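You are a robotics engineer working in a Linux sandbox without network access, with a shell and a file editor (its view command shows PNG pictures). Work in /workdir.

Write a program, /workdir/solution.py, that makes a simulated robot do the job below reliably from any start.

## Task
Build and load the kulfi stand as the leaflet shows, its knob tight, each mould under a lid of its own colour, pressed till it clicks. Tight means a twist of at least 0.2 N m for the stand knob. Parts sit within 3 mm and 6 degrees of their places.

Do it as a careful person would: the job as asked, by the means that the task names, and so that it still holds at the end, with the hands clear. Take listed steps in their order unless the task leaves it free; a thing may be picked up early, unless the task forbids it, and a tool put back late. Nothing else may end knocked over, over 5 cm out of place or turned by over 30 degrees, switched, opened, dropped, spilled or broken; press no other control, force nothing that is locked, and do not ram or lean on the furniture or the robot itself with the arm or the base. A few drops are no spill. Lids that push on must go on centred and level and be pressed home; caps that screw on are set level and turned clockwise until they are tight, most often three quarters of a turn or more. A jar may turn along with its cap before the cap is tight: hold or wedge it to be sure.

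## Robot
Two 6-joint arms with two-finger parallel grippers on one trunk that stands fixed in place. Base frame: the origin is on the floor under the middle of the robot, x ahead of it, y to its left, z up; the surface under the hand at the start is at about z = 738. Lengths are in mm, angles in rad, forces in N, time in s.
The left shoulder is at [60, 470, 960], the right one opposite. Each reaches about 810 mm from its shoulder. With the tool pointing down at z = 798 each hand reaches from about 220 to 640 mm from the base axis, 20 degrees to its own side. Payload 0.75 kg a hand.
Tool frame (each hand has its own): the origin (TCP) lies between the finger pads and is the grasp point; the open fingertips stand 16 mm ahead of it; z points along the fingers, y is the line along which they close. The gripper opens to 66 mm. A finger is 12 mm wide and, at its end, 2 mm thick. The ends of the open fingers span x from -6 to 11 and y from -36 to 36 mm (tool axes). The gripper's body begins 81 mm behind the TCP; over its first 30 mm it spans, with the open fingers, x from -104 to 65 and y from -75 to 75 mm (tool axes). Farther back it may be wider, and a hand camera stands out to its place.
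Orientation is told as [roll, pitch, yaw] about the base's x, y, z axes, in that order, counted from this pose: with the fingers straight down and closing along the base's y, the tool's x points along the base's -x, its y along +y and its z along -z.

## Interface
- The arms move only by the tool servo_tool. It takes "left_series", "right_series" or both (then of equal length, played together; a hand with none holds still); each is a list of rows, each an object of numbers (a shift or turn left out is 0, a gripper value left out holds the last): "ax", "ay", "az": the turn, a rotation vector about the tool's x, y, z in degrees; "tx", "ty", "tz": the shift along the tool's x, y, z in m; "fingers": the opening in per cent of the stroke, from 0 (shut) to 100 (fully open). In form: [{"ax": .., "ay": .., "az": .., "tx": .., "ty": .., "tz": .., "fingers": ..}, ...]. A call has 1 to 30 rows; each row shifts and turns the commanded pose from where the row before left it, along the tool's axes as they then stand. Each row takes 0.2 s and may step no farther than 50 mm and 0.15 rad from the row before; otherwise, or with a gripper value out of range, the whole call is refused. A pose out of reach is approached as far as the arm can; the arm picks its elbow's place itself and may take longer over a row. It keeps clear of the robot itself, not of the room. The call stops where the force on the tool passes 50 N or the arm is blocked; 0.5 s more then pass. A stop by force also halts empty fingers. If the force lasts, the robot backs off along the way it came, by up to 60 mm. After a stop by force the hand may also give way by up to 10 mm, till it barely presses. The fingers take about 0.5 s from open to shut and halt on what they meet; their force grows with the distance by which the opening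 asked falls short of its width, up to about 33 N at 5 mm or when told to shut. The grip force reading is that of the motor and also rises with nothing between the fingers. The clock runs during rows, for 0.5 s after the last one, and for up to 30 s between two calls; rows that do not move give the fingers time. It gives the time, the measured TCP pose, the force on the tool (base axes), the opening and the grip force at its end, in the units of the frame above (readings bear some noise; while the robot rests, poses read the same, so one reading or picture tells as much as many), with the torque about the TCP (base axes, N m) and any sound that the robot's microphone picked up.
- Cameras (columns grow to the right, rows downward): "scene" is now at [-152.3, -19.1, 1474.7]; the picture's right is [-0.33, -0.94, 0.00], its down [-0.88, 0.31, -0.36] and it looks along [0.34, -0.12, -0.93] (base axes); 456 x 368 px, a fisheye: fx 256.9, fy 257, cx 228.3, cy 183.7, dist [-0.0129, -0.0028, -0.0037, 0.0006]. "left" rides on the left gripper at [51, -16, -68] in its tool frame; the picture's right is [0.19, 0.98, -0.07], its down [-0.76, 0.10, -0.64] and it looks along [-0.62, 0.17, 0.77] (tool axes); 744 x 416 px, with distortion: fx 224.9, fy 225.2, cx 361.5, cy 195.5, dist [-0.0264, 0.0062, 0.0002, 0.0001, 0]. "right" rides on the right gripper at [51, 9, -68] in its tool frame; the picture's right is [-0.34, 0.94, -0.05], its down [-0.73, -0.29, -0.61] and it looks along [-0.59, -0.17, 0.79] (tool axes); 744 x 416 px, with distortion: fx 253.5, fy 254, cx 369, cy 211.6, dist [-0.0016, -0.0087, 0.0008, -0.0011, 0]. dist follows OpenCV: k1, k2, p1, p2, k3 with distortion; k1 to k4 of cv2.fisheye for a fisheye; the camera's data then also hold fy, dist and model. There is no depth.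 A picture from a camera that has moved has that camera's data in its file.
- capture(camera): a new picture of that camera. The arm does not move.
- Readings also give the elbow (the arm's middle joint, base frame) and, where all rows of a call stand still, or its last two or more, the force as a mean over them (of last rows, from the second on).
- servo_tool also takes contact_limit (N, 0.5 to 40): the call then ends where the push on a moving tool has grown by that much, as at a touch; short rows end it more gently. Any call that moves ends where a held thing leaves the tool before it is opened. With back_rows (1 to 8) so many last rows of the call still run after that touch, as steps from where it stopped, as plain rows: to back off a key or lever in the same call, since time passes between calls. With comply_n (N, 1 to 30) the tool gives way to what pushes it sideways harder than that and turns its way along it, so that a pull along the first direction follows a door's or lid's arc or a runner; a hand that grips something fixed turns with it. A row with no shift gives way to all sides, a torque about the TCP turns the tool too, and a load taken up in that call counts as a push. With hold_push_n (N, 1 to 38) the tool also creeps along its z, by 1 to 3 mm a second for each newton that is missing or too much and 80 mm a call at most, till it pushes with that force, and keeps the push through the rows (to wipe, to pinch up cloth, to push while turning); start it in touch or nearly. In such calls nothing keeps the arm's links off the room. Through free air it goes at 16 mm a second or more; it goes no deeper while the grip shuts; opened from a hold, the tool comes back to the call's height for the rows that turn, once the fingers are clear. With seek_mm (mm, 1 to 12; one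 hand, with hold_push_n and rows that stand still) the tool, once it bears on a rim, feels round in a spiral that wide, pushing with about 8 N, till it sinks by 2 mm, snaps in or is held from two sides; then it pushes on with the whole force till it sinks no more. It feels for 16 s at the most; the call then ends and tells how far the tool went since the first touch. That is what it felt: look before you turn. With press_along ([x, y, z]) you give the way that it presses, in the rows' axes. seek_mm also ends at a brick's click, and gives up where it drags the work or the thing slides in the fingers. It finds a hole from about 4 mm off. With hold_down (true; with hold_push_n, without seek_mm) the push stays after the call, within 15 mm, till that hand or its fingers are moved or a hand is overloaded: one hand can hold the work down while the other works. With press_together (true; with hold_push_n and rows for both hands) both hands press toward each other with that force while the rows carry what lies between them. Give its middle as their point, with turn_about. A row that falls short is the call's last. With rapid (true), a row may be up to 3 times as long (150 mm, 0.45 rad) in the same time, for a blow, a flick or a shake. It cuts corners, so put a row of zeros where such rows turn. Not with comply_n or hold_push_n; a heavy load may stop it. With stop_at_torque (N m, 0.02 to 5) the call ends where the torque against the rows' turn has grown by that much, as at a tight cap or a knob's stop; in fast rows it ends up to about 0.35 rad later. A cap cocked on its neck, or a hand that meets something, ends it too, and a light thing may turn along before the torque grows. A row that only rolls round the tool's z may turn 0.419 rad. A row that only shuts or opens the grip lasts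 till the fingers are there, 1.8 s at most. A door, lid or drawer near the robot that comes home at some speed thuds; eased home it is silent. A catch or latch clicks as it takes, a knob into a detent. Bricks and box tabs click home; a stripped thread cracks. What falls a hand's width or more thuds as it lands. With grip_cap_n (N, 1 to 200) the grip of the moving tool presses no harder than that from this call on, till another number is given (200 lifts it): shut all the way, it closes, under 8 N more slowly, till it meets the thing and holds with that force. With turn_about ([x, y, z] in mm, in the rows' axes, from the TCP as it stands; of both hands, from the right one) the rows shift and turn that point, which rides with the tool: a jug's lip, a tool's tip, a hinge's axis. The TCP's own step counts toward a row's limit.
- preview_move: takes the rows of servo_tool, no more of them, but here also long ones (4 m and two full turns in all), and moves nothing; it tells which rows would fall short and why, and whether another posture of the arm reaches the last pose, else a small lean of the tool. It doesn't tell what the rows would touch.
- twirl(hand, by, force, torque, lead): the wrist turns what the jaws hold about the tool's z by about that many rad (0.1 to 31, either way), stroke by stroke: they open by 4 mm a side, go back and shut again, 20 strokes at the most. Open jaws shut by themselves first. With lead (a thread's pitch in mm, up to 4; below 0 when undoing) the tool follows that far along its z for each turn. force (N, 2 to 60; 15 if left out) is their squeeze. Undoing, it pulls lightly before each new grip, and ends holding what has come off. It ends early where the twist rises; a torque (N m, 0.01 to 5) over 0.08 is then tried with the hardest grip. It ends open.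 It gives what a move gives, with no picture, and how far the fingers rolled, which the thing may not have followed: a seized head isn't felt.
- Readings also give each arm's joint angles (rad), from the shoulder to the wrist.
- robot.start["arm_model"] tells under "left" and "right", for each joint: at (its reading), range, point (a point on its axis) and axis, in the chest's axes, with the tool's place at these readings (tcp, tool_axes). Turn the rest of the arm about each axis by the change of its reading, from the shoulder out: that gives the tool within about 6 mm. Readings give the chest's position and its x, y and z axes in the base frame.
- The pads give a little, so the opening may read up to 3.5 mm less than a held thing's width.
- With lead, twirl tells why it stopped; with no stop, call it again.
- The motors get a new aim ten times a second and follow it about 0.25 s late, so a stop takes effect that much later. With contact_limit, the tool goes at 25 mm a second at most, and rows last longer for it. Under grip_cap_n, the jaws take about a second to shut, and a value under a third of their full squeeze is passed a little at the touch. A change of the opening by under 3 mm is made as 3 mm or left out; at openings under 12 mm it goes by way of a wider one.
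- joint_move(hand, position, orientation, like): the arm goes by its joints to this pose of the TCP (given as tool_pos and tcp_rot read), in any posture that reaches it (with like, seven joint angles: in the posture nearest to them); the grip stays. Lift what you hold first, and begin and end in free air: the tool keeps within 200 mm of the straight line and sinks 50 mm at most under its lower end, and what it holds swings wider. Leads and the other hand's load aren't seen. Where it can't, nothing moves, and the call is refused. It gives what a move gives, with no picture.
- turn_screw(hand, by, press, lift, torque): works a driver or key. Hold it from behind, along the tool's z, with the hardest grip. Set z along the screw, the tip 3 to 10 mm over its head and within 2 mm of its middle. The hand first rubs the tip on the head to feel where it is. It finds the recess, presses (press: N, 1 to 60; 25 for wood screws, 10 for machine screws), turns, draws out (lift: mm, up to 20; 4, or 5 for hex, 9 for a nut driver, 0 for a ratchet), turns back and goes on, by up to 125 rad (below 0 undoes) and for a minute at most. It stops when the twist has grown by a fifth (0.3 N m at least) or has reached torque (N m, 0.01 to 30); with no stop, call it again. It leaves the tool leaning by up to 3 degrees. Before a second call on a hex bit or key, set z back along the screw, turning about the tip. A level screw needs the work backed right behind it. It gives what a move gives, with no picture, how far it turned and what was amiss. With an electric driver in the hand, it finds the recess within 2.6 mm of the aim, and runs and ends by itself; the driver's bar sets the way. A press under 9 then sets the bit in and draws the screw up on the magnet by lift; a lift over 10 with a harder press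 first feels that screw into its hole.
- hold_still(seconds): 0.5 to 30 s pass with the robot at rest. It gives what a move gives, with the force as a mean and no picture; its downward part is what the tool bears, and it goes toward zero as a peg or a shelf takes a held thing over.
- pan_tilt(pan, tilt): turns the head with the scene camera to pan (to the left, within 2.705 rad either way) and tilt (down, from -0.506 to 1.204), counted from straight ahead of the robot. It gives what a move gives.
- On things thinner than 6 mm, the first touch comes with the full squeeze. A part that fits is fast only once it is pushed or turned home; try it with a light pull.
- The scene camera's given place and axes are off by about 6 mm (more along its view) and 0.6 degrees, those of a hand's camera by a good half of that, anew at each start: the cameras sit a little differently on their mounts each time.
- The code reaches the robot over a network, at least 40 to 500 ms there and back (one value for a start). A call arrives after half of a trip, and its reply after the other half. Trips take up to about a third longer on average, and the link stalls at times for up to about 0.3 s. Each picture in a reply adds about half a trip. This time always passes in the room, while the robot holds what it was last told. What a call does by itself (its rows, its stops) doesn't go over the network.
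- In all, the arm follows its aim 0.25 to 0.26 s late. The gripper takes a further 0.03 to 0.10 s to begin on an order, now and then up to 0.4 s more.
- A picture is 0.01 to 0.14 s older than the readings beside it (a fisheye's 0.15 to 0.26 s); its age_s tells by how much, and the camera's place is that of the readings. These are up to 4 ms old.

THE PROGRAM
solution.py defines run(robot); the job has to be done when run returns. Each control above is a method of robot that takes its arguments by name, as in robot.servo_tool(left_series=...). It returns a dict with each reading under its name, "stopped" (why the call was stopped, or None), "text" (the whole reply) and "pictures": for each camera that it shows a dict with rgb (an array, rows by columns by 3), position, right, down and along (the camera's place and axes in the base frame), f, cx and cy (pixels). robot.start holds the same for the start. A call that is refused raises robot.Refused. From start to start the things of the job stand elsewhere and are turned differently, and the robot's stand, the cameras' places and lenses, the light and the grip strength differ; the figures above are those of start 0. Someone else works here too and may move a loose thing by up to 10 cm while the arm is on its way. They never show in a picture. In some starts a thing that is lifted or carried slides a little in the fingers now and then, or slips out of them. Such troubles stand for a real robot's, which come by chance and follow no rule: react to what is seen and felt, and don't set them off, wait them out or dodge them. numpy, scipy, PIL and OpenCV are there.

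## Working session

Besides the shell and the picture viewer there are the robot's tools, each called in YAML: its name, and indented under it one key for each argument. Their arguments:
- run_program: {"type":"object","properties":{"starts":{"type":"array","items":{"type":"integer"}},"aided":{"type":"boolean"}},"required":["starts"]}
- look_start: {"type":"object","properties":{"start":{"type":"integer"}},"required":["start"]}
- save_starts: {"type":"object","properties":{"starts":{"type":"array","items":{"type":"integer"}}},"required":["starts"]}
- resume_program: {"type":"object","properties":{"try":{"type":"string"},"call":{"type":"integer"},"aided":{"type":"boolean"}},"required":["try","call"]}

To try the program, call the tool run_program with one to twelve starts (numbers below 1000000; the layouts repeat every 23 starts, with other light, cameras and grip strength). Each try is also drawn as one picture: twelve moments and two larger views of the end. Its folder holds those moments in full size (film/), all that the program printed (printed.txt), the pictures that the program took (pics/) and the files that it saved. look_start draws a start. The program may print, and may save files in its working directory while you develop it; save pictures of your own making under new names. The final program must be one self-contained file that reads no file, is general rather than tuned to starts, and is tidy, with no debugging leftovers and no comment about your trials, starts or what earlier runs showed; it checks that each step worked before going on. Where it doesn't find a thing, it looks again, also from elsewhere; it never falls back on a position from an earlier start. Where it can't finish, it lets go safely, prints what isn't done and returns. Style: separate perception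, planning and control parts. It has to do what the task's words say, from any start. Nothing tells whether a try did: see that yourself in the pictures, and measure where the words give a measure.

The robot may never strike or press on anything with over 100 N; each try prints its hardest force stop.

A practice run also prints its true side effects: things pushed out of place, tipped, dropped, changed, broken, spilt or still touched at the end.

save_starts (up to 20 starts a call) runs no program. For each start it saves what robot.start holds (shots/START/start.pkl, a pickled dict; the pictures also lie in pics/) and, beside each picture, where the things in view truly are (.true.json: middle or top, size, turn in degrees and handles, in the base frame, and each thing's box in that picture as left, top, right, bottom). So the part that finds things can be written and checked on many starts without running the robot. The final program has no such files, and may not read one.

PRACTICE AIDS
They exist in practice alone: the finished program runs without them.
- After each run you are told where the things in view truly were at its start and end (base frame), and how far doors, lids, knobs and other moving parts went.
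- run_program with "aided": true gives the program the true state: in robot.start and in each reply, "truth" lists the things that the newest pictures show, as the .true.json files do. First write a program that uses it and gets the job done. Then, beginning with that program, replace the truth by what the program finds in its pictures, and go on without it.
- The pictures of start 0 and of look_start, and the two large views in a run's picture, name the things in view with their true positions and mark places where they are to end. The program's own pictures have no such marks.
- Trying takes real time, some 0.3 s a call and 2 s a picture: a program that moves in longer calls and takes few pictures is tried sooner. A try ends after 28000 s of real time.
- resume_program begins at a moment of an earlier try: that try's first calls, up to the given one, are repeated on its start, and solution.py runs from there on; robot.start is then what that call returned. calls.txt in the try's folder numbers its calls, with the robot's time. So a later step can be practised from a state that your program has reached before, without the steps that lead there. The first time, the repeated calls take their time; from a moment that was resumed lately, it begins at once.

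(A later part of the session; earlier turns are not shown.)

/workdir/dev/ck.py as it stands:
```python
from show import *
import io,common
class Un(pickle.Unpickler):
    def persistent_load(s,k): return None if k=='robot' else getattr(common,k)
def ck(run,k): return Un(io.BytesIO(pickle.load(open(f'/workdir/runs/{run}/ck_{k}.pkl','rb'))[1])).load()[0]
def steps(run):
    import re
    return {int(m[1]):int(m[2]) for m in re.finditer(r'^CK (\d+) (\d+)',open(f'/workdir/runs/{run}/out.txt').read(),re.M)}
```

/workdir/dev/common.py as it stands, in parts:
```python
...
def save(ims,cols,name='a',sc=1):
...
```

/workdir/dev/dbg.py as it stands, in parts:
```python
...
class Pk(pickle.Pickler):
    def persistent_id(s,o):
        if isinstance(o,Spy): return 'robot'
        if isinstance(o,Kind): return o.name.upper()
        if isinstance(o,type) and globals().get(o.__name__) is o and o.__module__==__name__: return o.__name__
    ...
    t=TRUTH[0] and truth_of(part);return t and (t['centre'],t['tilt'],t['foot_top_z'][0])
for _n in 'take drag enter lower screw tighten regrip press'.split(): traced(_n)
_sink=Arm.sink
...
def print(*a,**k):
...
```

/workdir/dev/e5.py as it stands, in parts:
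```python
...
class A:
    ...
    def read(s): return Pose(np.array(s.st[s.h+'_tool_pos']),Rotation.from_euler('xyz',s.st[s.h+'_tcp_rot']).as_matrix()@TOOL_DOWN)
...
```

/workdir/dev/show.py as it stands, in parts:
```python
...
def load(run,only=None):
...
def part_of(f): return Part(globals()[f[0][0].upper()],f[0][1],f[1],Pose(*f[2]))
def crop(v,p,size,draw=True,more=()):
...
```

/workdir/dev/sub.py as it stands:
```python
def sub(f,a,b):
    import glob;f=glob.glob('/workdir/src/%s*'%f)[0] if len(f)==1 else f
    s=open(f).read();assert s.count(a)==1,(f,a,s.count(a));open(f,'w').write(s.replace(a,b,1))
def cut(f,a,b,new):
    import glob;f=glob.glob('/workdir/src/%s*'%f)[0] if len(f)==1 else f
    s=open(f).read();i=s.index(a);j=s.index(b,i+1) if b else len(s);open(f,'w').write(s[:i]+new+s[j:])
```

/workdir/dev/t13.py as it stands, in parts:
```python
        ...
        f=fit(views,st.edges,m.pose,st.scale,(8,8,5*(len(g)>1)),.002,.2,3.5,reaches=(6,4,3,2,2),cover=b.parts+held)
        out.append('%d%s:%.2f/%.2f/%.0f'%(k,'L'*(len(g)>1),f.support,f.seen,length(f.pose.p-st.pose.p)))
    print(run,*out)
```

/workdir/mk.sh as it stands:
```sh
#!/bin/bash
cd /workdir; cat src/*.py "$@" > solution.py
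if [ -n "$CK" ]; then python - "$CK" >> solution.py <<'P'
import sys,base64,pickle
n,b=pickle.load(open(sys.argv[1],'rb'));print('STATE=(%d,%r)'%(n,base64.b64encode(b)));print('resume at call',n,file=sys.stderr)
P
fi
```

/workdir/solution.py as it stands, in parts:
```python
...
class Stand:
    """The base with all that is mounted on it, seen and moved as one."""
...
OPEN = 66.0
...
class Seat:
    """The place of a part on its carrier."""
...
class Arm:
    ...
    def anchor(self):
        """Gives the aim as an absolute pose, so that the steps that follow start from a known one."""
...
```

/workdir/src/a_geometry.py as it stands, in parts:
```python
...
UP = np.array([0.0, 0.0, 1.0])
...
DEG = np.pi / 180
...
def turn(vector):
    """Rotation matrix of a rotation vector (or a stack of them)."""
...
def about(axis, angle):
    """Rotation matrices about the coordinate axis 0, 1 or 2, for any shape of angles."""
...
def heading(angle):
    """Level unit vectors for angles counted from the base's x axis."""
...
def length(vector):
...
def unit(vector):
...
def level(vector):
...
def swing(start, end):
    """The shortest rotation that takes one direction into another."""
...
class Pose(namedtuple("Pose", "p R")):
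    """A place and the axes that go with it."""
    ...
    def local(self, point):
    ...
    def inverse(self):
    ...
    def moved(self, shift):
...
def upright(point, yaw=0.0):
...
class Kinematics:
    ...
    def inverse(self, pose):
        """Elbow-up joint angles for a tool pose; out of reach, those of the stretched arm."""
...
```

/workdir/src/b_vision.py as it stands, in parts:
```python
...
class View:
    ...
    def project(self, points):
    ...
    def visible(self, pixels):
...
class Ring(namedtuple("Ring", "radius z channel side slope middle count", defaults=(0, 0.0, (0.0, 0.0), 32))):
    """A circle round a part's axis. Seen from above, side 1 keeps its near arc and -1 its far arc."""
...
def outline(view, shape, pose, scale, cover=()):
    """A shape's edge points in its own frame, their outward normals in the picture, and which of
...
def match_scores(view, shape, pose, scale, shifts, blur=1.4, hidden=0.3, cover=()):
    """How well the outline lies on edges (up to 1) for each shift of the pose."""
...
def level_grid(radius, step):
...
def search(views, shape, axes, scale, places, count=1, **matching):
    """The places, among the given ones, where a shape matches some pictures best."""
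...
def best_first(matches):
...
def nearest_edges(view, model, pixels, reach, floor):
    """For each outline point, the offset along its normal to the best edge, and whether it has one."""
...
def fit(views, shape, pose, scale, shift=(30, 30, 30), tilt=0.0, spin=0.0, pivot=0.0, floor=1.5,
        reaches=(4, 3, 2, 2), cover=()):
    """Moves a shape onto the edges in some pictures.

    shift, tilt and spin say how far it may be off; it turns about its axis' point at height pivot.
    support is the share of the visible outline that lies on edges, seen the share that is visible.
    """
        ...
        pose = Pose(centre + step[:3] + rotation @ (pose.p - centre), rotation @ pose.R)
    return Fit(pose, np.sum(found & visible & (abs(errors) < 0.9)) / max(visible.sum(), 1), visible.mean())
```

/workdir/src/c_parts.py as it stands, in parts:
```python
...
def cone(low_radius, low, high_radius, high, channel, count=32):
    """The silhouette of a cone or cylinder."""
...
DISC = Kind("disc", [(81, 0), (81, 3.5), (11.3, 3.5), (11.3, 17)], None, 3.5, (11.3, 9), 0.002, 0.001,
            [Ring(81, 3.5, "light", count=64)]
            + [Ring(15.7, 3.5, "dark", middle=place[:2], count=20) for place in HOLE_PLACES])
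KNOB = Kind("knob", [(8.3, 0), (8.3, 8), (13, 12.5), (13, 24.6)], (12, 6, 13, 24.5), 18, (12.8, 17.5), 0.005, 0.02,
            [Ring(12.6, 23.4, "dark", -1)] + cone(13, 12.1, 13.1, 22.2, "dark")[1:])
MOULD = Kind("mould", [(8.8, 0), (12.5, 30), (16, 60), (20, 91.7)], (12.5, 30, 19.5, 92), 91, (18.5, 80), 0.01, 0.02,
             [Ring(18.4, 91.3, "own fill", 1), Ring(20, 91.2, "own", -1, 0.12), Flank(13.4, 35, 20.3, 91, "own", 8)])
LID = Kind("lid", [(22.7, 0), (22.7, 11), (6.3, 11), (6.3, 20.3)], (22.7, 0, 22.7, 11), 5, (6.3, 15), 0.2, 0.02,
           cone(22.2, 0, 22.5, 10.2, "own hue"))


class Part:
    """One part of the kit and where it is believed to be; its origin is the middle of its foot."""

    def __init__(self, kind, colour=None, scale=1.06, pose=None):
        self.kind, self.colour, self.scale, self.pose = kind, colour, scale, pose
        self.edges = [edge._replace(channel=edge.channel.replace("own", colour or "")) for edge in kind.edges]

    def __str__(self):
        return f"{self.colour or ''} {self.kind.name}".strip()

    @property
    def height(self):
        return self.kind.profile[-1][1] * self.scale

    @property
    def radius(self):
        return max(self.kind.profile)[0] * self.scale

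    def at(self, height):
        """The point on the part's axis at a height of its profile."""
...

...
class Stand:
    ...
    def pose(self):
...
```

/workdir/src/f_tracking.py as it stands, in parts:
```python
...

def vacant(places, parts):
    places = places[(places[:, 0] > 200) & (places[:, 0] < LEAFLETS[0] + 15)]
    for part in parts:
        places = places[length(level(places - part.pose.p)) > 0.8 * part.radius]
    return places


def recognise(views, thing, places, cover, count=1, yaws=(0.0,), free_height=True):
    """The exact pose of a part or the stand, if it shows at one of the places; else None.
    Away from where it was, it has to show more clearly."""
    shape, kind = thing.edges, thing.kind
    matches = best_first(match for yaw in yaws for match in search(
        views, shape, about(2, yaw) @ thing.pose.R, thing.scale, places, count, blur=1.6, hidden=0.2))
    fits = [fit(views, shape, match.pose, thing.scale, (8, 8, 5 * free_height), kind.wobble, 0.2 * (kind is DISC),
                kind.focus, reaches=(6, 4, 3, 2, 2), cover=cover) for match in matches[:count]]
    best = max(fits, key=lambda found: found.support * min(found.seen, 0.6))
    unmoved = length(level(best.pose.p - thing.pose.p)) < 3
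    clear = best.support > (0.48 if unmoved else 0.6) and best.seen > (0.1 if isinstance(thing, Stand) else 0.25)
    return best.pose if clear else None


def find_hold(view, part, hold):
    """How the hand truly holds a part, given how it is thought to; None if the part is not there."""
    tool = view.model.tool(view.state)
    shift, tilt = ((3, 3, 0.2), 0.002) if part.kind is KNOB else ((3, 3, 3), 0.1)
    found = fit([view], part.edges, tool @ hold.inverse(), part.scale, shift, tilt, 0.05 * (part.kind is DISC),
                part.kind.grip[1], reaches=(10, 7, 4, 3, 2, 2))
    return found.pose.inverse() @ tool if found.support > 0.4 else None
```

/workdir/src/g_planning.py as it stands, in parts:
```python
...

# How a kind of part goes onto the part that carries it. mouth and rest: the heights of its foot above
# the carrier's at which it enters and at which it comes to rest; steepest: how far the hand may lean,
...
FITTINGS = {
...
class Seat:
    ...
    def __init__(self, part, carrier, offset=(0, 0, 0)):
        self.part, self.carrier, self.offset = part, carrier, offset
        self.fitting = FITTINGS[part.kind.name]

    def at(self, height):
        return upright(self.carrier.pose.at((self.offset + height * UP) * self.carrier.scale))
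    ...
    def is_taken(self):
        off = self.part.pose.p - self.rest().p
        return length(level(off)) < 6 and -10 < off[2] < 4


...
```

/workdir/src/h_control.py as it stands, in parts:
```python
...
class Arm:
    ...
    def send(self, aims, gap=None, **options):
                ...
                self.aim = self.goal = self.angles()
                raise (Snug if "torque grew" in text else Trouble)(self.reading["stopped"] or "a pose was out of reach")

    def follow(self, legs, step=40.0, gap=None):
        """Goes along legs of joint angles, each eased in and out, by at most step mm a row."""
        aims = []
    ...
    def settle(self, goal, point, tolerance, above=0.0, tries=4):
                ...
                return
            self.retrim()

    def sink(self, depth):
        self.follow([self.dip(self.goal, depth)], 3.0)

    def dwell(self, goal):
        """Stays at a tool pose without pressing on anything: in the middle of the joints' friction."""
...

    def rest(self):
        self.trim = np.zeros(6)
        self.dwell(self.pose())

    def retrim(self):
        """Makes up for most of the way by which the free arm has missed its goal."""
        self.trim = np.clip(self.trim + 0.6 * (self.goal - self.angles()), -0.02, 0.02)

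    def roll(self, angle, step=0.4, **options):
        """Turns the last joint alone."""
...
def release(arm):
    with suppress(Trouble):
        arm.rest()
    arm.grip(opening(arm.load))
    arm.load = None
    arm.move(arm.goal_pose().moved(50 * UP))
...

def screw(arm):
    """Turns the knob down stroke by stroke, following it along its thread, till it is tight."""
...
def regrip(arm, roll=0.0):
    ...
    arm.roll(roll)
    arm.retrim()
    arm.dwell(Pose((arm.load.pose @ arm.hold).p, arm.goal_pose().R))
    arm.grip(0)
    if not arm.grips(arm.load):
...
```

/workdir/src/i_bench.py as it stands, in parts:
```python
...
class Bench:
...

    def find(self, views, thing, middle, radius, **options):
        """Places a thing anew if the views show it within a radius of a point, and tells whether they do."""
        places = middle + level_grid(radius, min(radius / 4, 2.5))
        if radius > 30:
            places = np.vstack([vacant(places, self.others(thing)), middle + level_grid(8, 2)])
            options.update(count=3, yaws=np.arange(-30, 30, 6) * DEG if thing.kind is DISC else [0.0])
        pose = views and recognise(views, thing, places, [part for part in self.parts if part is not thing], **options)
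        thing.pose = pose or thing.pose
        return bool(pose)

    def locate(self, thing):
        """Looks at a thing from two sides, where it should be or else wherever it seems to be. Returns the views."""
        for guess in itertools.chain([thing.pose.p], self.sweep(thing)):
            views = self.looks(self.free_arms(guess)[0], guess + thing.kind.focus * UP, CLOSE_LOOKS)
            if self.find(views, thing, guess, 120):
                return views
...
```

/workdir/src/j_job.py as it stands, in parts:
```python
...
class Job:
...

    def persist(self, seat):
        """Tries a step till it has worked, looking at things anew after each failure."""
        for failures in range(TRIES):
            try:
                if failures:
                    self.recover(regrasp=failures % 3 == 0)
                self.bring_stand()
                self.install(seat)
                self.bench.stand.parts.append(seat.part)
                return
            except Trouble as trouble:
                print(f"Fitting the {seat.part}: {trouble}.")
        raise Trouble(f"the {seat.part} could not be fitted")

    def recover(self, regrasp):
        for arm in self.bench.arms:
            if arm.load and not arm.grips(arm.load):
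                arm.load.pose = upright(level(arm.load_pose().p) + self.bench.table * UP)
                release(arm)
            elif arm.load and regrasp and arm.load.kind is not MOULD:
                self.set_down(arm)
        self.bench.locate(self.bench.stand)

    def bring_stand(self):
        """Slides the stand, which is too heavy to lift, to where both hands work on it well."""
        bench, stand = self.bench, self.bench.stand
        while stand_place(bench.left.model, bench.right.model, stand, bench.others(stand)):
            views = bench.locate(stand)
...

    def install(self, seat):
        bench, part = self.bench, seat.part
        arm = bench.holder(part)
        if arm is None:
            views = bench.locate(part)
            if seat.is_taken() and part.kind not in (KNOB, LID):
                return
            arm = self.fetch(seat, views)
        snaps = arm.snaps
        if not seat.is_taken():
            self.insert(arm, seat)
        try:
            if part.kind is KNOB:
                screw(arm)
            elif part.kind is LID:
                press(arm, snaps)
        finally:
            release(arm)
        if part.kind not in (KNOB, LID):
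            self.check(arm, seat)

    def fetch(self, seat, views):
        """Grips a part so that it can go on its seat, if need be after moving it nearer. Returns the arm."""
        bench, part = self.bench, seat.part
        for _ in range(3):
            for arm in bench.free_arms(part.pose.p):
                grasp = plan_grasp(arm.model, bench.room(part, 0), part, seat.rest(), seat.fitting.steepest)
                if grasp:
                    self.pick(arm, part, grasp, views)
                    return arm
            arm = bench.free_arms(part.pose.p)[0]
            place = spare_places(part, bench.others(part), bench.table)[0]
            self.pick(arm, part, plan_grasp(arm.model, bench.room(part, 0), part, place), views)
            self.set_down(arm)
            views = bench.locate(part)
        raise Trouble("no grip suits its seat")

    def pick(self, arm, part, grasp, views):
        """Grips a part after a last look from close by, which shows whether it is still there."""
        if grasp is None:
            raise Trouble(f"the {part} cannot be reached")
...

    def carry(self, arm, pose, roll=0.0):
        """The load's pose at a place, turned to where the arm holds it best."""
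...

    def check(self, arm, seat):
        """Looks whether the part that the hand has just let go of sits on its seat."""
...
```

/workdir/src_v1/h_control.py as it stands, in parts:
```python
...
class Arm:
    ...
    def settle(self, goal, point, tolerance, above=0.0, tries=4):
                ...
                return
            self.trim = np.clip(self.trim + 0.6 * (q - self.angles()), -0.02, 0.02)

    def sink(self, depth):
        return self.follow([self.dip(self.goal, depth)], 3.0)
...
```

```bash
cd /workdir/dev && cat > t14.py <<'E'
from ck import *
ims=[]
for run,k,g in (('030_start101',14,[666]),('030_start101',14,[671,674]),('030_start103',12,[558])):
    V,M=load(run,g);b=ck(run,k).bench;st=b.stand;views=[V[n] for n in g]
    held=[part_of(f) for f in views[0].rec['fits'][:1] if len(g)==1 and f[0][0]!='base']
    f=fit(views,st.edges,st.pose,st.scale,(8,8,5*(len(g)>1)),.002,.2,3.5,reaches=(6,4,3,2,2),cover=b.parts+held);st.pose=f.pose
    for p in st.parts:
        if p.colour:
            q=fit(views,p.edges,p.pose,p.scale,(8,8,0),.01,0,p.kind.focus,reaches=(6,4,3,2,2),cover=[x for x in b.parts+held if x is not p])
            if q.seen>.2 and p.kind is LID: print(p,'%.2f %.2f'%(q.support,q.seen),(q.pose.p-p.pose.p)[:2].round(1),end='; ')
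    print()
    for v in views:
        im=v.rgb.astype(np.uint8);o=outline(v,st.edges,st.pose,st.scale,b.parts+held);px=v.project(st.pose.at(o.points));off,ok=nearest_edges(v,o,px,2,1.5)
        for q,e,g_,d in zip(px,o.exposed&v.visible(px),ok,off):
            if e: cv2.circle(im,tuple((q*16).astype(int).tolist()),16,(0,0,255) if g_ and abs(d)<.9 else (255,0,0),-1,cv2.LINE_AA,4)
        ims.append(im[:330,100:640])
save(ims,2,sc=1.2)
E
grep -o "stand \[[0-9, ]*\]" ../runs/030_start101/out.txt | uniq | tail -12 | tr '\n' ' '; python t14.py
```

```text
stand [622] stand [666] stand [671, 674] stand [679] stand [684, 687] stand [692] stand [706, 709] stand [727] stand [732, 735] stand [745, 748] stand [782, 785] stand [808, 811] yellow lid 0.89 0.53 [ 0.3 -2.7]; green lid 0.81 1.00 [-1.7 -2.5]; pink lid 0.81 1.00 [-0.9 -3.1]; 
pink lid 0.79 0.99 [-2.1 -2.7]; yellow lid 0.54 0.96 [-0.9 -1. ]; green lid 0.76 0.64 [-1.2 -0.7]; pink lid 0.63 0.75 [-1.3 -2.7]; 
green lid 0.86 1.00 [-0.9 -0.5]; 
```

View /workdir/v/a.png

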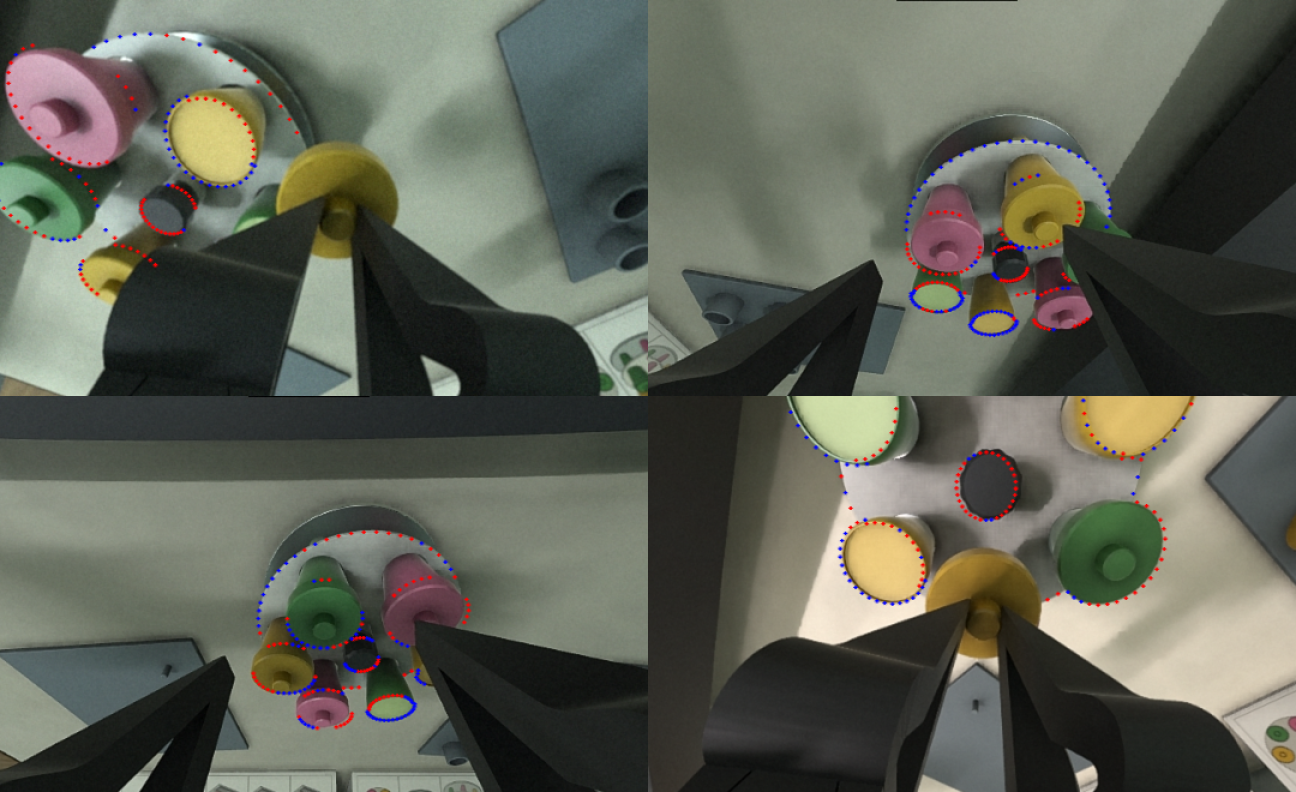

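```bash
cd /workdir/dev && python - <<'E'
from sub import *
sub('b','''        reaches=(4, 3, 2, 2), cover=()):''','''        reaches=(4, 3, 2, 2), cover=(), slack=0.9):''')
sub('b','''support is the share of the visible outline that lies on edges, seen the share that is visible.''','''support is the share of the visible outline that lies within slack pixels of edges, seen the share
    that is visible.''')
sub('b','(abs(errors) < 0.9)','(abs(errors) < slack)')
sub('t13.py','''cover=b.parts+held)
''','''cover=b.parts+held,slack=2)
        P=st.pose.p+level_grid(200,4);P=P[length(P-st.pose.p)>40]
        ff=[fit(views,st.edges,m.pose,st.scale,(8,8,5*(len(g)>1)),.002,.2,3.5,reaches=(6,4,3,2,2),cover=b.parts+held,slack=2) for m in search(views,st.edges,st.pose.R,st.scale,P,2,blur=1.6,hidden=0.2)]
        w=max([x.support for x in ff if x.seen>.1]+[0])
''')
sub('t13.py',"""'%d%s:%.2f/%.2f/%.0f'%(k,'L'*(len(g)>1),f.support,f.seen,length(f.pose.p-st.pose.p))""","""'%d%s:%.0f/%.0f'%(k,'L'*(len(g)>1),100*f.support,100*w)""")
E
python t13.py 030_start{100,101,102,103,105,18}
```

```text
030_start100 3:94/70 3L:87/31 4:98/35 5:92/30 5L:94/32
030_start101 3:94/53 3L:94/32 4:94/37 5:99/36 6:96/38 7:97/39 8:95/17 9:92/21 10:95/29 11:80/0 12:94/27 13:83/41 14:70/19 14L:77/3
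030_start102 3:98/54 3L:35/36 4:83/0 4L:89/38
030_start103 3:84/64 3L:23/28 4:71/15 5:75/0 6:88/34 7:80/43 8:79/16 9:92/51 10:89/0 11:88/34 12:81/22 12L:86/28 13:89/20 14L:76/17 14:70/17 15:60/0 15L:65/14
030_start105 3:93/62 3L:42/38 4:94/45 5:91/0 6:82/0 7:83/30 8:95/21 9L:90/31 9:82/28 10:90/36 11:97/0 12:91/31 13:96/15 14:87/33 15:71/34 15L:78/0
030_start18 3:95/63 3L:41/30 4:93/33 5:93/29 6:94/16 7:86/15 8:83/0 9:95/28 10:85/26 11:91/0 12:94/0 13:88/35 14:86/20 15:72/28
```

```bash
cd /workdir/dev && python - <<'E'
from show import *
ims=[]
for run,ns in (('030_start101',[757,760,763,766,769,712,715,718]),('030_start103',[605,608,611,497])):
  V,M=load(run,ns)
  for n in ns:
    v=V[n];f=max([f for f in v.rec['fits'] if f[0] and f[0][0]=='lid'][:1],key=lambda f:f[3])
    ims.append(crop(v,part_of(f),220,False))
save(ims,6)
E
```

```text
(no output)
```

View /workdir/v/a.png

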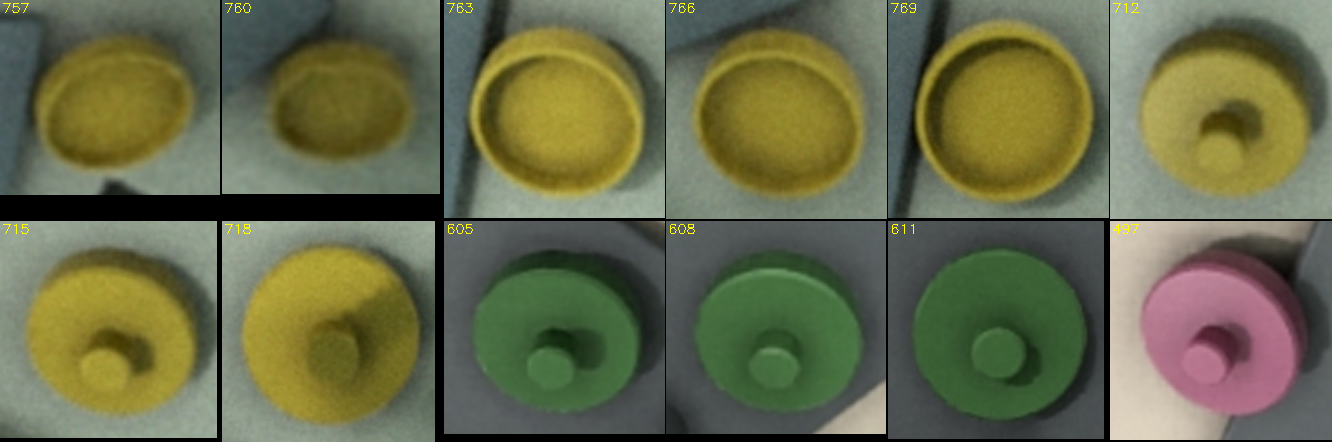

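```bash
cd /workdir/dev && cat > t15.py <<'E'
from show import *
import re
for run in sys.argv[1:]:
    txt=open(f'/workdir/runs/{run}/out.txt').read();out=[]
    groups=list(dict.fromkeys(re.findall(r'recognise \w+ lid \[(\d+, \d+)\] sup (?:0\.[6-9]|1)\S* seen (?:1|0\.[6-9])',txt)));groups=[eval('['+g+']') for g in groups]
    V,M=load(run,sum(groups,[]))
    for g in groups:
        views=[V[n] for n in g];p=part_of(views[0].rec['fits'][0])
        sc=lambda sh:np.mean([match_scores(v,sh,p.pose,p.scale,level_grid(1.5,.75),blur=.8).max() for v in views])
        out.append('%d:%.2f/%.2f'%(g[0],sc(cone(6.3,11,6.3,20.3,"any",16)),sc([Ring(20,10.2,"dark")])))
    print(run,*out)
E
python t15.py 030_start{101,103,105,18}
```

```text
030_start101 476:0.56/-0.20 521:0.70/0.00 563:0.53/-0.00 606:0.59/-0.23 652:0.55/-0.04 712:0.61/0.13 757:0.33/0.61 763:0.26/0.81 788:0.24/0.79 814:0.25/0.79
030_start103 453:0.49/0.19 497:0.66/-0.13 543:0.66/-0.00 605:0.55/0.12 681:0.53/-0.14 708:0.67/-0.16 750:0.62/0.03 950:0.55/0.42 1152:0.56/0.40
030_start105 485:0.53/0.26 526:0.69/0.04 563:0.59/-0.02 625:0.53/0.12 663:0.63/0.03 699:0.60/-0.02 760:0.64/0.02 821:0.64/0.04
030_start18 488:0.58/-0.09 533:0.51/0.17 576:0.64/0.02 626:0.59/-0.04 664:0.50/0.18 720:0.64/0.05
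```

```bash
cd /workdir/dev && python - <<'E'
from sub import *
# ---- parts
sub('c','''           cone(22.2, 0, 22.5, 10.2, "own hue"))
''','''           cone(22.2, 0, 22.5, 10.2, "own hue"))
UPTURNED_LID = LID._replace(grip=(22.5, 5))

# For the parts that can come to lie on their side: their tilt and their silhouette.
LYING = {"tube": (90 * DEG, cone(10.3, 0, 10.3, 42.2, "any", 24)),
         "knob": (85 * DEG, cone(13, 12.1, 13, 23.4, "dark") + cone(8.3, 0, 8.3, 8, "dark", 24)[1:]),
         "mould": (83 * DEG, cone(8.8, 0, 20.2, 91.2, "own hue"))}
''')
sub('c','''    def __init__(self, kind, colour=None, scale=1.06, pose=None):
        self.kind, self.colour, self.scale, self.pose = kind, colour, scale, pose
        self.edges = [edge._replace(channel=edge.channel.replace("own", colour or "")) for edge in kind.edges]

    def __str__(self):
        return f"{self.colour or ''} {self.kind.name}".strip()
''','''    slack = 0.9     # pixels by which its edges may miss their places

    def __init__(self, kind, colour=None, scale=1.06, pose=upright(np.zeros(3))):
        self.kind, self.colour, self.scale, self.pose = kind, colour, scale, pose

    def __str__(self):
        return f"{self.colour or ''} {self.kind.name}".strip()

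    @property
    def edges(self):
        lies = self.kind.name in LYING and self.pose.R[2, 2] < 0.5
        return [edge._replace(channel=edge.channel.replace("own", self.colour or ""))
                for edge in (LYING[self.kind.name][1] if lies else self.kind.edges)]
''')
sub('c','''    @property
    def edges(self):
        """The rings of its parts''','''    @property
    def slack(self):
        return min(0.8 + 0.1 * len(self.parts), 2.0)

    @property
    def edges(self):
        """The rings of its parts''')
# ---- tracking
cut('f','def vacant',None,'''def vacant(places, parts):
    places = places[(places[:, 0] > 200) & (places[:, 0] < LEAFLETS[0] + 15)]
    for part in parts:
        off = places - part.pose.p
        places = places[(length(level(off)) > 0.8 * part.radius) | (off[:, 2] > max(part.height - 8, 18))]
    return places


def recognise(views, thing, places, cover, count=1, yaws=(0.0,), free_height=True, tilt=0.0):
    """The exact pose of a part or the stand, if it shows at one of the places; else None.
    Away from where it was, it has to show more clearly."""
    shape, kind = thing.edges, thing.kind
    matches = best_first(match for yaw in yaws for match in search(
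        views, shape, about(2, yaw) @ thing.pose.R, thing.scale, places, count, blur=1.6, hidden=0.2))
    fits = [fit(views, shape, match.pose, thing.scale, (8, 8, 5 * free_height), kind.wobble + tilt, 0.2, kind.focus,
                reaches=(6, 4, 3, 2, 2), cover=cover, slack=thing.slack) for match in matches[:count]]
    best = max(fits, key=lambda found: found.support * min(found.seen, 0.6))
    unmoved = length(level(best.pose.p - thing.pose.p)) < 3
    clear = best.support > (0.48 if unmoved else 0.6) and best.seen > (0.08 if isinstance(thing, Stand) else 0.25)
    return best.pose if clear else None


def recognise_fallen(views, part, places, cover):
    """The pose of a part that has come down on the table, on its foot or on its side; else None."""
    pose = recognise(views, Part(part.kind, part.colour, part.scale), places, cover, 3)
    if pose or part.kind.name not in LYING:
        return pose
    lying = Part(part.kind, part.colour, part.scale, Pose(np.zeros(3), about(1, LYING[part.kind.name][0])))
    return recognise(views, lying, places[::2] + 10 * UP, cover, 4, np.arange(0, 360, 6) * DEG, tilt=0.1)


def is_upturned(views, lid):
    """Whether a lid shows its inner wall rather than its stud."""
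    stud, wall = (np.mean([match_scores(view, shape, lid.pose, lid.scale, level_grid(1.5, 0.75), blur=0.8).max()
                           for view in views]) for shape in (cone(6.3, 11, 6.3, 20.3, "any", 16), [Ring(20, 10.2, "dark")]))
    return wall > stud + 0.15


def find_hold(view, part, hold):
    """How the hand truly holds a part, given how it is thought to; None if the part is not there.
    The outlines of knob and lid tell too little about their tilt, and the knob's about its height."""
    tool = view.model.tool(view.state)
    shift = (3, 3, 0.2 if part.kind is KNOB else 3)
    tilt = 0.002 if part.kind in (KNOB, LID) else 0.1
    found = fit([view], part.edges, tool @ hold.inverse(), part.scale, shift, tilt, 0.05 * (part.kind is DISC),
                part.kind.grip[1], reaches=(10, 7, 4, 3, 2, 2))
    return found.pose.inverse() @ tool if found.support > 0.4 else None


''')
E
cat > t16.py <<'E'
from show import *
import re
for run in sys.argv[1:]:
    txt=open(f'/workdir/runs/{run}/out.txt').read()
    G=re.findall(r'take l.*\n  fit find_hold \w+ lid \[(\d+)\].* p \[(.*?)\] d \[(.*?)\]',txt);V,M=load(run,[int(g[0]) for g in G])
    for n,p,d in G:
        v=V[int(n)];q=part_of(v.rec['fits'][0]);p0=upright(np.array(p.split(),float)-np.array(d.split(),float));o=[]
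        for sh,sz in ((q.edges,3),(q.edges,.5),([q.edges[0],q.edges[1]._replace(channel='any'),q.edges[2]],1.5)):
            f=fit([v],sh,p0,q.scale,(3,3,sz),.002,0,15,reaches=(10,7,4,3,2,2));o+=['%.2f'%f.support,(f.pose.p-p0.p).round(1)]
        print(run[9:],n,q.colour[0],*o)
E
python t16.py 030_start{101,103,105,18}
```

```text
101 492 p 0.77 [-0.9 -0.8  0.4] 0.77 [-1.  -0.8  0.2] 0.91 [-1.1 -0.8  0.2]
101 537 y 0.74 [ 0.9 -0.3 -1.8] 0.57 [ 0.6  0.1 -0.6] 0.87 [ 0.8 -0.3 -1.6]
101 578 g 0.87 [0.3 0.4 0.6] 0.78 [0.5 0.2 0.3] 1.00 [0.3 0.3 0.7]
101 622 p 0.91 [ 0.6  0.7 -0.1] 0.91 [ 0.6  0.7 -0.1] 1.00 [ 0.6  0.7 -0.1]
101 666 y 0.87 [ 0.5  0.3 -0.6] 0.91 [ 0.3  0.3 -0.3] 0.96 [ 0.5  0.3 -0.5]
101 727 y 0.78 [ 0.1  0.2 -0. ] 0.78 [0.1 0.2 0. ] 0.91 [ 0.2  0.3 -0.1]
103 470 g 0.78 [ 1.6 -0.4 -0.4] 0.78 [ 1.6 -0.3 -0.2] 0.87 [ 1.5 -0.2 -0.1]
103 514 p 0.91 [ 0.3  0.  -0.8] 0.91 [ 0.2  0.2 -0.4] 1.00 [ 0.2  0.2 -0.7]
103 558 y 0.88 [0.1 0.4 0.3] 0.88 [0.2 0.4 0.1] 1.00 [0.2 0.5 0.1]
103 619 g 0.65 [1.1 0.3 0.6] 0.70 [1.2 0.2 0.3] 0.91 [0.8 0.7 0.5]
103 724 p 0.91 [ 2.   0.5 -0.1] 0.91 [ 2.   0.5 -0. ] 0.91 [ 2.   0.5 -0.1]
103 765 y 0.96 [ 0.1  0.3 -0.3] 0.96 [-0.   0.3 -0.2] 1.00 [ 0.1  0.4 -0.3]
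103 966 y 0.74 [-0.5 -0.9  0.5] 0.74 [-0.5 -1.   0.2] 0.87 [-0.9 -0.5  0.9]
103 1168 y 0.74 [-0.7 -0.6  1.2] 0.77 [-0.4 -0.8  0.5] 0.91 [-0.9 -0.3  1.3]
105 500 g 0.96 [ 0.8 -0.3 -0.8] 0.96 [ 0.7 -0.2 -0.4] 1.00 [ 0.8 -0.2 -0.7]
105 539 y 0.88 [ 0.2  0.8 -0.7] 0.88 [ 0.1  0.9 -0.3] 1.00 [ 0.3  0.8 -0.6]
105 578 p 1.00 [ 0.4  1.1 -0.1] 1.00 [ 0.4  1.1 -0.1] 1.00 [ 0.4  1.1 -0.1]
105 640 g 0.96 [0.2 0.9 0.6] 0.96 [0.3 0.8 0.3] 0.92 [0.3 0.9 0.6]
105 679 y 0.92 [ 1.1  1.3 -0.3] 0.92 [ 1.   1.3 -0.2] 0.96 [ 1.1  1.3 -0.2]
105 715 p 0.91 [ 0.4  0.3 -0.3] 0.96 [ 0.4  0.3 -0.1] 0.96 [ 0.5  0.3 -0.2]
105 776 p 1.00 [-0.6  0.4 -0.1] 1.00 [-0.6  0.4 -0. ] 1.00 [-0.5  0.4 -0.1]
105 835 p 1.00 [-1.3  0.5 -0.1] 1.00 [-1.3  0.5 -0.1] 1.00 [-1.2  0.5 -0.2]
18 504 p 1.00 [ 0.1  0.8 -0.7] 1.00 [ 0.   0.9 -0.4] 1.00 [ 0.1  0.8 -0.7]
18 549 g 0.76 [-0.3 -0.8 -1. ] 0.88 [-0.5 -0.7 -0.5] 0.84 [-0.5 -0.6 -0.9]
18 590 y 0.92 [ 0.2  0.2 -0.9] 0.92 [ 0.1  0.4 -0.5] 0.96 [ 0.1  0.3 -0.8]
18 641 p 0.81 [-0.9  0.  -0.3] 0.81 [-0.9  0.1 -0.2] 0.85 [-0.9  0.1 -0.2]
18 680 g 0.80 [0.3 0.4 0.4] 0.84 [0.3 0.4 0.2] 0.84 [0.2 0.5 0.3]
18 736 y 0.92 [-0.4  0.5 -0.1] 0.92 [-0.4  0.5 -0. ] 0.96 [-0.3  0.5 -0.1]
```

```bash
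cd /workdir/dev && python - <<'E'
from sub import *
# ---- planning
sub('g','''        self.fitting = FITTINGS[part.kind.name]
''','''        self.fitting = FITTINGS[part.kind.name]
        self.loose = part.kind in (KNOB, LID)       # till it has been tightened or has clicked
''')
sub('g','length(level(off)) < 6 and','length(level(off)) < 4.5 and')
# ---- control
sub('h','''                raise (Snug if "torque grew" in text else Trouble)(self.reading["stopped"] or "a pose was out of reach")
''','''                raise (Snug if "torque grew" in text else Trouble)(self.reading["stopped"] or "a pose was out of reach")
            if self.load and gap is None and self.gap() < 3:
                raise Trouble(f"the {self.load} has left the fingers")
''')
sub('h','''    arm.retrim()
    arm.dwell(Pose((arm.load.pose @ arm.hold).p, arm.goal_pose().R))
''','''    arm.rest()
    arm.move(Pose((arm.load.pose @ arm.hold).p, arm.goal_pose().R), 3)
''')
cut('h','    def dwell(self','    def retrim','''    def rest(self):
        """Stays where it is without pressing on anything: in the middle of the joints' friction."""
        self.goal, self.direction, self.trim = self.angles(), np.zeros(6), np.zeros(6)
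        self.send(np.linspace(self.aim, self.goal - self.lag(self.goal), 4)[1:])

''')
cut('h','    def retrim','    def roll','')
sub('h','''                return
            self.retrim()
''','''                return
            self.trim = np.clip(self.trim + 0.6 * (q - self.angles()), -0.02, 0.02)
''')
# ---- bench
cut('i','    def find(self','    def locate','''    def find(self, views, thing, middle, radius, **options):
        """Places a thing anew if the views show it within a radius of a point, and tells whether they do."""
        cover = [part for part in self.parts if part is not thing]
        places, wide = middle + level_grid(radius, min(radius / 4, 2.5)), radius > 30
        ground = vacant(level(places) + (self.table + TRAY / 2) * UP, cover)
        if wide:
            places = np.vstack([vacant(places, self.others(thing)), middle + level_grid(8, 2)])
            options.update(count=3, yaws=np.arange(-30, 30, 6) * DEG if thing.kind is DISC else [0.0])
        pose = views and recognise(views, thing, places, cover, **options)
        if pose is None and wide and isinstance(thing, Part) and thing.kind is not DISC:
            pose = recognise_fallen(views, thing, ground, cover)
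        thing.pose = pose or thing.pose
        return bool(pose)

''')
# ---- job
cut('j','    def persist','    def bring_stand','''    def persist(self, seat):
        """Tries a step till it has worked, looking at things anew after each failure."""
        for failures in range(TRIES):
            try:
                if failures:
                    self.recover(seat, regrasp=failures % 3 == 0)
                self.bring_stand()
                self.install(seat)
                self.bench.stand.parts.append(seat.part)
                return
            except Trouble as trouble:
                print(f"Fitting the {seat.part}: {trouble}.")
        raise Trouble(f"the {seat.part} could not be fitted")

    def recover(self, seat, regrasp):
        """Notes where a lost part may have come down, or sets a held one down for a new grip."""
        bench, part = self.bench, seat.part
        arm = bench.holder(part)
        if arm and not arm.grips(part):
            below = level(arm.load_pose().p) + bench.table * UP
            part.pose = seat.rest() if length(level(below - seat.rest().p)) < 30 else upright(below)
            release(arm)
        elif arm and regrasp and part.kind is not MOULD:
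            self.set_down(arm)
        bench.locate(bench.stand)

''')
cut('j','    def install','    def pick','''    def install(self, seat):
        bench, part = self.bench, seat.part
        arm = bench.holder(part)
        if arm is None:
            views = bench.locate(part)
            if seat.is_taken() and not seat.loose:
                return
            arm = self.fetch(seat, views)
        snaps = arm.snaps
        if not seat.is_taken():
            self.insert(arm, seat)
        try:
            if seat.loose and part.kind is KNOB:
                screw(arm)
            elif seat.loose:
                press(arm, snaps)
            seat.loose = False
        finally:
            release(arm)
        if part.kind is not KNOB:
            self.check(arm, seat)

    def fetch(self, seat, views):
        """Grips a part so that it can go on its seat, if need be after moving or turning it. Returns the arm."""
        bench, part = self.bench, seat.part
        for _ in range(4):
            arms = bench.free_arms(part.pose.p)
            place = spare_places(part, bench.others(part), bench.table)[0]
            if part.kind is LID and is_upturned(views, part):
                self.turn_over(arms[0], part, place, views)
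            else:
                for arm in arms:
                    grasp = plan_grasp(arm.model, bench.room(part, 0), part, seat.rest(), seat.fitting.steepest)
                    if grasp:
                        self.pick(arm, part, grasp, views)
                        return arm
                self.pick(arms[0], part, plan_grasp(arms[0].model, bench.room(part, 0), part, place), views)
                self.set_down(arms[0])
            views = bench.locate(part)
        raise Trouble("no grip suits its seat")

    def turn_over(self, arm, lid, place, views):
        """Takes a lid that lies open side up by its wall, and lets it tip onto its rim at a place."""
        lid.kind = UPTURNED_LID
        try:
            grasp, tipped = plan_turn_over(arm.model, self.bench.room(lid, 0), lid, place)
            self.pick(arm, lid, grasp, views)
            tipped = self.carry(arm, [tipped])
            self.bench.go(arm, tipped.moved(60 * UP) @ arm.hold)
            arm.move(tipped @ arm.hold)
            lid.pose = place
            release(arm)
        finally:
            lid.kind = LID

''')
cut('j','    def carry','    def check','''    def carry(self, arm, places, roll=0.0):
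        """The load's pose at the first of the places that the arm reaches, turned to where it holds it best."""
        for place in places:
            pose = best_spin(arm.model, self.bench.room(floor=0), arm.load, place, arm.hold, roll=roll)
            if pose:
                return pose
        raise Trouble(f"the {arm.load} cannot be brought to its place")

    def set_down(self, arm):
        place = self.carry(arm, spare_places(arm.load, self.bench.others(arm.load), self.bench.table))
        self.bench.go(arm, place.moved(30 * UP) @ arm.hold)
        arm.hold = find_hold(arm.look(), arm.load, arm.hold) or arm.hold
        lower(arm, place)
        release(arm)

    def aim(self, arm, seat):
        """Carries the load to above its seat and looks at both. Returns the load's pose in the seat's mouth."""
        bench, part, stand = self.bench, arm.load, self.bench.stand
        for _ in range(3):
            mouth = Pose(seat.mouth().p, self.carry(arm, [seat.rest()], seat.fitting.roll).R)
            above = mouth.moved(22 * UP) @ arm.hold
            bench.go(arm, above.moved(above.R[:, 1] * np.copysign(seat.fitting.aside, above.local(part.pose.p)[1])))
            view = arm.look()
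            arm.hold = find_hold(view, part, arm.hold) or arm.hold
            part.pose = arm.load_pose()
            shown = any(bench.find([view], stand, stand.pose.p, radius, free_height=False) for radius in (25, 130))
            if seat.carrier.kind is MOULD:
                shown = bench.find([view], seat.carrier, seat.carrier.pose.p, 4, free_height=False)
            if shown and length(seat.mouth().p - mouth.p) < 8:
                mouth = Pose(seat.mouth().p, mouth.R)
                if seat.fitting.aside:
                    bench.go(arm, mouth.moved(22 * UP) @ arm.hold)
                return mouth
        raise Trouble("its seat does not show clearly")

    def insert(self, arm, seat):
        part = seat.part
        if part.kind is LID and not seat.loose:
            return straighten(arm, seat.rest().p)
        mouth = self.aim(arm, seat)
        if part.kind is MOULD:
            hover(arm, mouth, 1.0, above=4)
        else:
            mouth = enter(arm, mouth)
        lower(arm, mouth.moved(seat.rest().p - seat.mouth().p))

''')
sub('h','''def screw(arm):''','''def straighten(arm, point):
    """Rights a leaning mould by its lid, which belongs at a point."""
    axes = arm.load_pose().R
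    rest = Pose(point, swing(axes[:, 2], UP) @ axes)
    arm.move(rest.moved(6 * UP) @ arm.hold, 4)
    lower(arm, rest)


def screw(arm):''')
sub('g','''# How a kind of part goes''','''def plan_turn_over(model, room, lid, place):
    """A grasp of an upturned lid, and its pose low over a place from which it falls the right way up."""
    across = np.cross(UP, unit(level(place.p - model.shoulder)))
    for height in (45, 55, 65):
        tipped = Pose(place.p + height * UP, turn(-122 * DEG * across))
        grasp = plan_grasp(model, room, lid, tipped)
        if grasp:
            return grasp, tipped
    return None, None


# How a kind of part goes''')
E
cat > t17.py <<'E'
from ck import *
j=ck('030_start101',14);b=j.bench;a=b.left
lid=j.handiest(LID,'yellow');lid.kind=UPTURNED_LID
for p in ([451,440,756],[330,250,756],[560,300,756],[430,120,756],[420,0,756]):
  lid.pose=upright(p);place=spare_places(lid,b.others(lid),b.table)[0];room=b.room(lid,0);t=time.time()
  g,tp=plan_turn_over(a.model,room,lid,place)
  if g:
    h=lid.pose.inverse()@g;e=best_spin(a.model,room,lid,tp,h)@h
    print(p,tp.p,'lean',np.arccos(-g.R[2,2])//DEG,np.arccos(-e.R[2,2])//DEG,a.model.angles(g),a.model.angles(e),'%.0fs'%(time.time()-t))
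  else: print(p,None)
E
python t17.py
```

```text
[451, 440, 756] None
[330, 250, 756] None
[560, 300, 756] None
[430, 120, 756] None
[420, 0, 756] None
```

```bash
cd /workdir/dev && python - <<'E'
from sub import *
cut('g','''    across = np.cross(UP, unit(level(place.p''','''        grasp = plan_grasp(model, room, lid''','''    for height, across in itertools.product((40, 50, 60), heading(np.arange(0, 360, 45) * DEG)):
        tipped = Pose(place.p + height * UP, turn(122 * DEG * across))
''')
E
python t17.py; python -c "
from ck import *
print(ck('030_start101',14).bench.left.model.limits)"
```

```text
[451, 440, 756] [300.   400.   804.96] lean 44.0 76.0 [-0.32  0.92  1.32  0.45  1.6   0.47] [-0.87  0.79  1.94  0.72  1.67 -2.87] 6s
[330, 250, 756] [300.   240.   804.96] lean 44.0 77.0 [-0.69  0.9   1.35  0.02  1.69 -0.01] [-0.45  1.03  1.32 -0.56  2.04  2.85] 6s
[560, 300, 756] [300.   280.   804.96] lean 44.0 76.0 [-0.63  0.9   1.35  0.96  1.11  1.07] [-0.41  1.01  1.37 -0.41  2.06  2.84] 6s
[430, 120, 756] [300.   160.   804.96] lean 44.0 77.0 [-0.47  0.89  1.38 -0.86  1.15 -0.99] [-0.58  1.15  1.06 -0.73  2.09  2.66] 6s
[420, 0, 756] None
[[-3.05  3.05]
 [-1.82  1.22]
 [ 0.03  3.11]
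 [-3.05  3.05]
 [-1.83  2.2 ]
 [-3.05  3.05]]
```

```bash
cd /workdir
cat > dev/resync.py <<'E'
_begin=begin
def begin(robot):
    job,X=_begin(robot)
    for a in job.bench.arms: a.reading=robot.start;a.aim=a.goal=a.angles();a.trim=np.zeros(6);a.anchor();a.grip(OPEN)
    job.bench.away=set(job.bench.arms)
    for p in job.bench.parts: p.__dict__.pop('edges',None)
    return job,X
E
cd dev; python - <<'E'
from sub import *
sub('dbg.py',"'take drag enter lower screw tighten regrip press'","'take drag enter lower screw tighten regrip press straighten'")
sub('dbg.py',"if isinstance(o,Kind): return o.name.upper()","if isinstance(o,Kind): return o.name.upper()")
E
cd ..; CK=runs/030_start101/ck_14.pkl ./mk.sh dev/dbg.py dev/resync.py; sed -i 's/^STATE=([0-9]*,/STATE=(738,/' solution.py
```

```text
resume at call 649
```

resume_program:
  try: "030_start101"
  call: 738
  aided: true

```text
start 101: the program ran to its end; ended at 1858 s after 159 calls; force stops 0; side effects: none; picture: runs/031_start101/film.png
truly, at the start (base frame, mm): kulfi stand base middle [470.0, 22.0, 786.0], turned -99.0 degrees; spacer tube middle [438.0, -325.0, 775.0], turned -62.0 degrees; mould holder disc middle [553.0, -266.0, 763.0], turned 160.0 degrees; pistachio kulfi mould middle [634.0, 346.0, 799.0], turned 69.0 degrees; mango kulfi mould middle [559.0, 287.0, 799.0], turned -170.0 degrees; rose kulfi mould middle [613.0, 208.0, 799.0], turned -102.0 degrees; pistachio kulfi mould middle [549.0, 218.0, 799.0], turned -121.0 degrees; mango kulfi mould middle [570.0, 355.0, 799.0], turned 100.0 degrees; rose kulfi mould middle [623.0, 277.0, 799.0], turned 146.0 degrees; stand knob middle [379.0, -231.0, 766.0], turned -69.0 degrees; green mould lid middle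 [398.0, 377.0, 761.0], turned 144.0 degrees; yellow mould lid middle [494.0, 229.0, 764.0], turned 14.0 degrees; pink mould lid middle [490.0, 287.0, 764.0], turned 22.0 degrees; green mould lid middle [496.0, 357.0, 764.0], turned -115.0 degrees; yellow mould lid middle [404.0, 178.0, 761.0], turned -27.0 degrees; pink mould lid middle [429.0, 304.0, 764.0], turned -1.0 degrees
truly, at the end (base frame, mm): kulfi stand base middle [309.0, 10.0, 786.0], turned 35.0 degrees; mould holder disc middle [309.0, 10.0, 806.0], turned -29.0 degrees; pistachio kulfi mould middle [359.0, 40.0, 801.0], turned 25.0 degrees; rose kulfi mould middle [259.0, 38.0, 801.0], turned -126.0 degrees; pistachio kulfi mould middle [260.0, -20.0, 801.0], turned -161.0 degrees; mango kulfi mould middle [310.0, -48.0, 801.0], turned 90.0 degrees; rose kulfi mould middle [359.0, -18.0, 801.0], turned 109.0 degrees; stand knob middle [309.0, 10.0, 827.0], turned -145.0 degrees; green mould lid middle [260.0, -20.0, 850.0], turned 86.0 degrees; yellow mould lid middle [308.0, 68.0, 850.0], turned 97.0 degrees; pink mould lid middle [259.0, 38.0, 850.0], turned -23.0 degrees; green mould lid middle [359.0, 40.0, 850.0], turned -151.0 degrees; yellow mould lid middle [310.0, -48.0, 850.0], turned -41.0 degrees; pink mould lid middle [359.0, -18.0, 850.0], turned 174.0 degrees; lid board middle [503.0, -258.0, 759.0], turned -86.0 degrees; mould board middle [536.0, 290.0, 764.0], turned -99.0 degrees
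#893 ALL DONE
```

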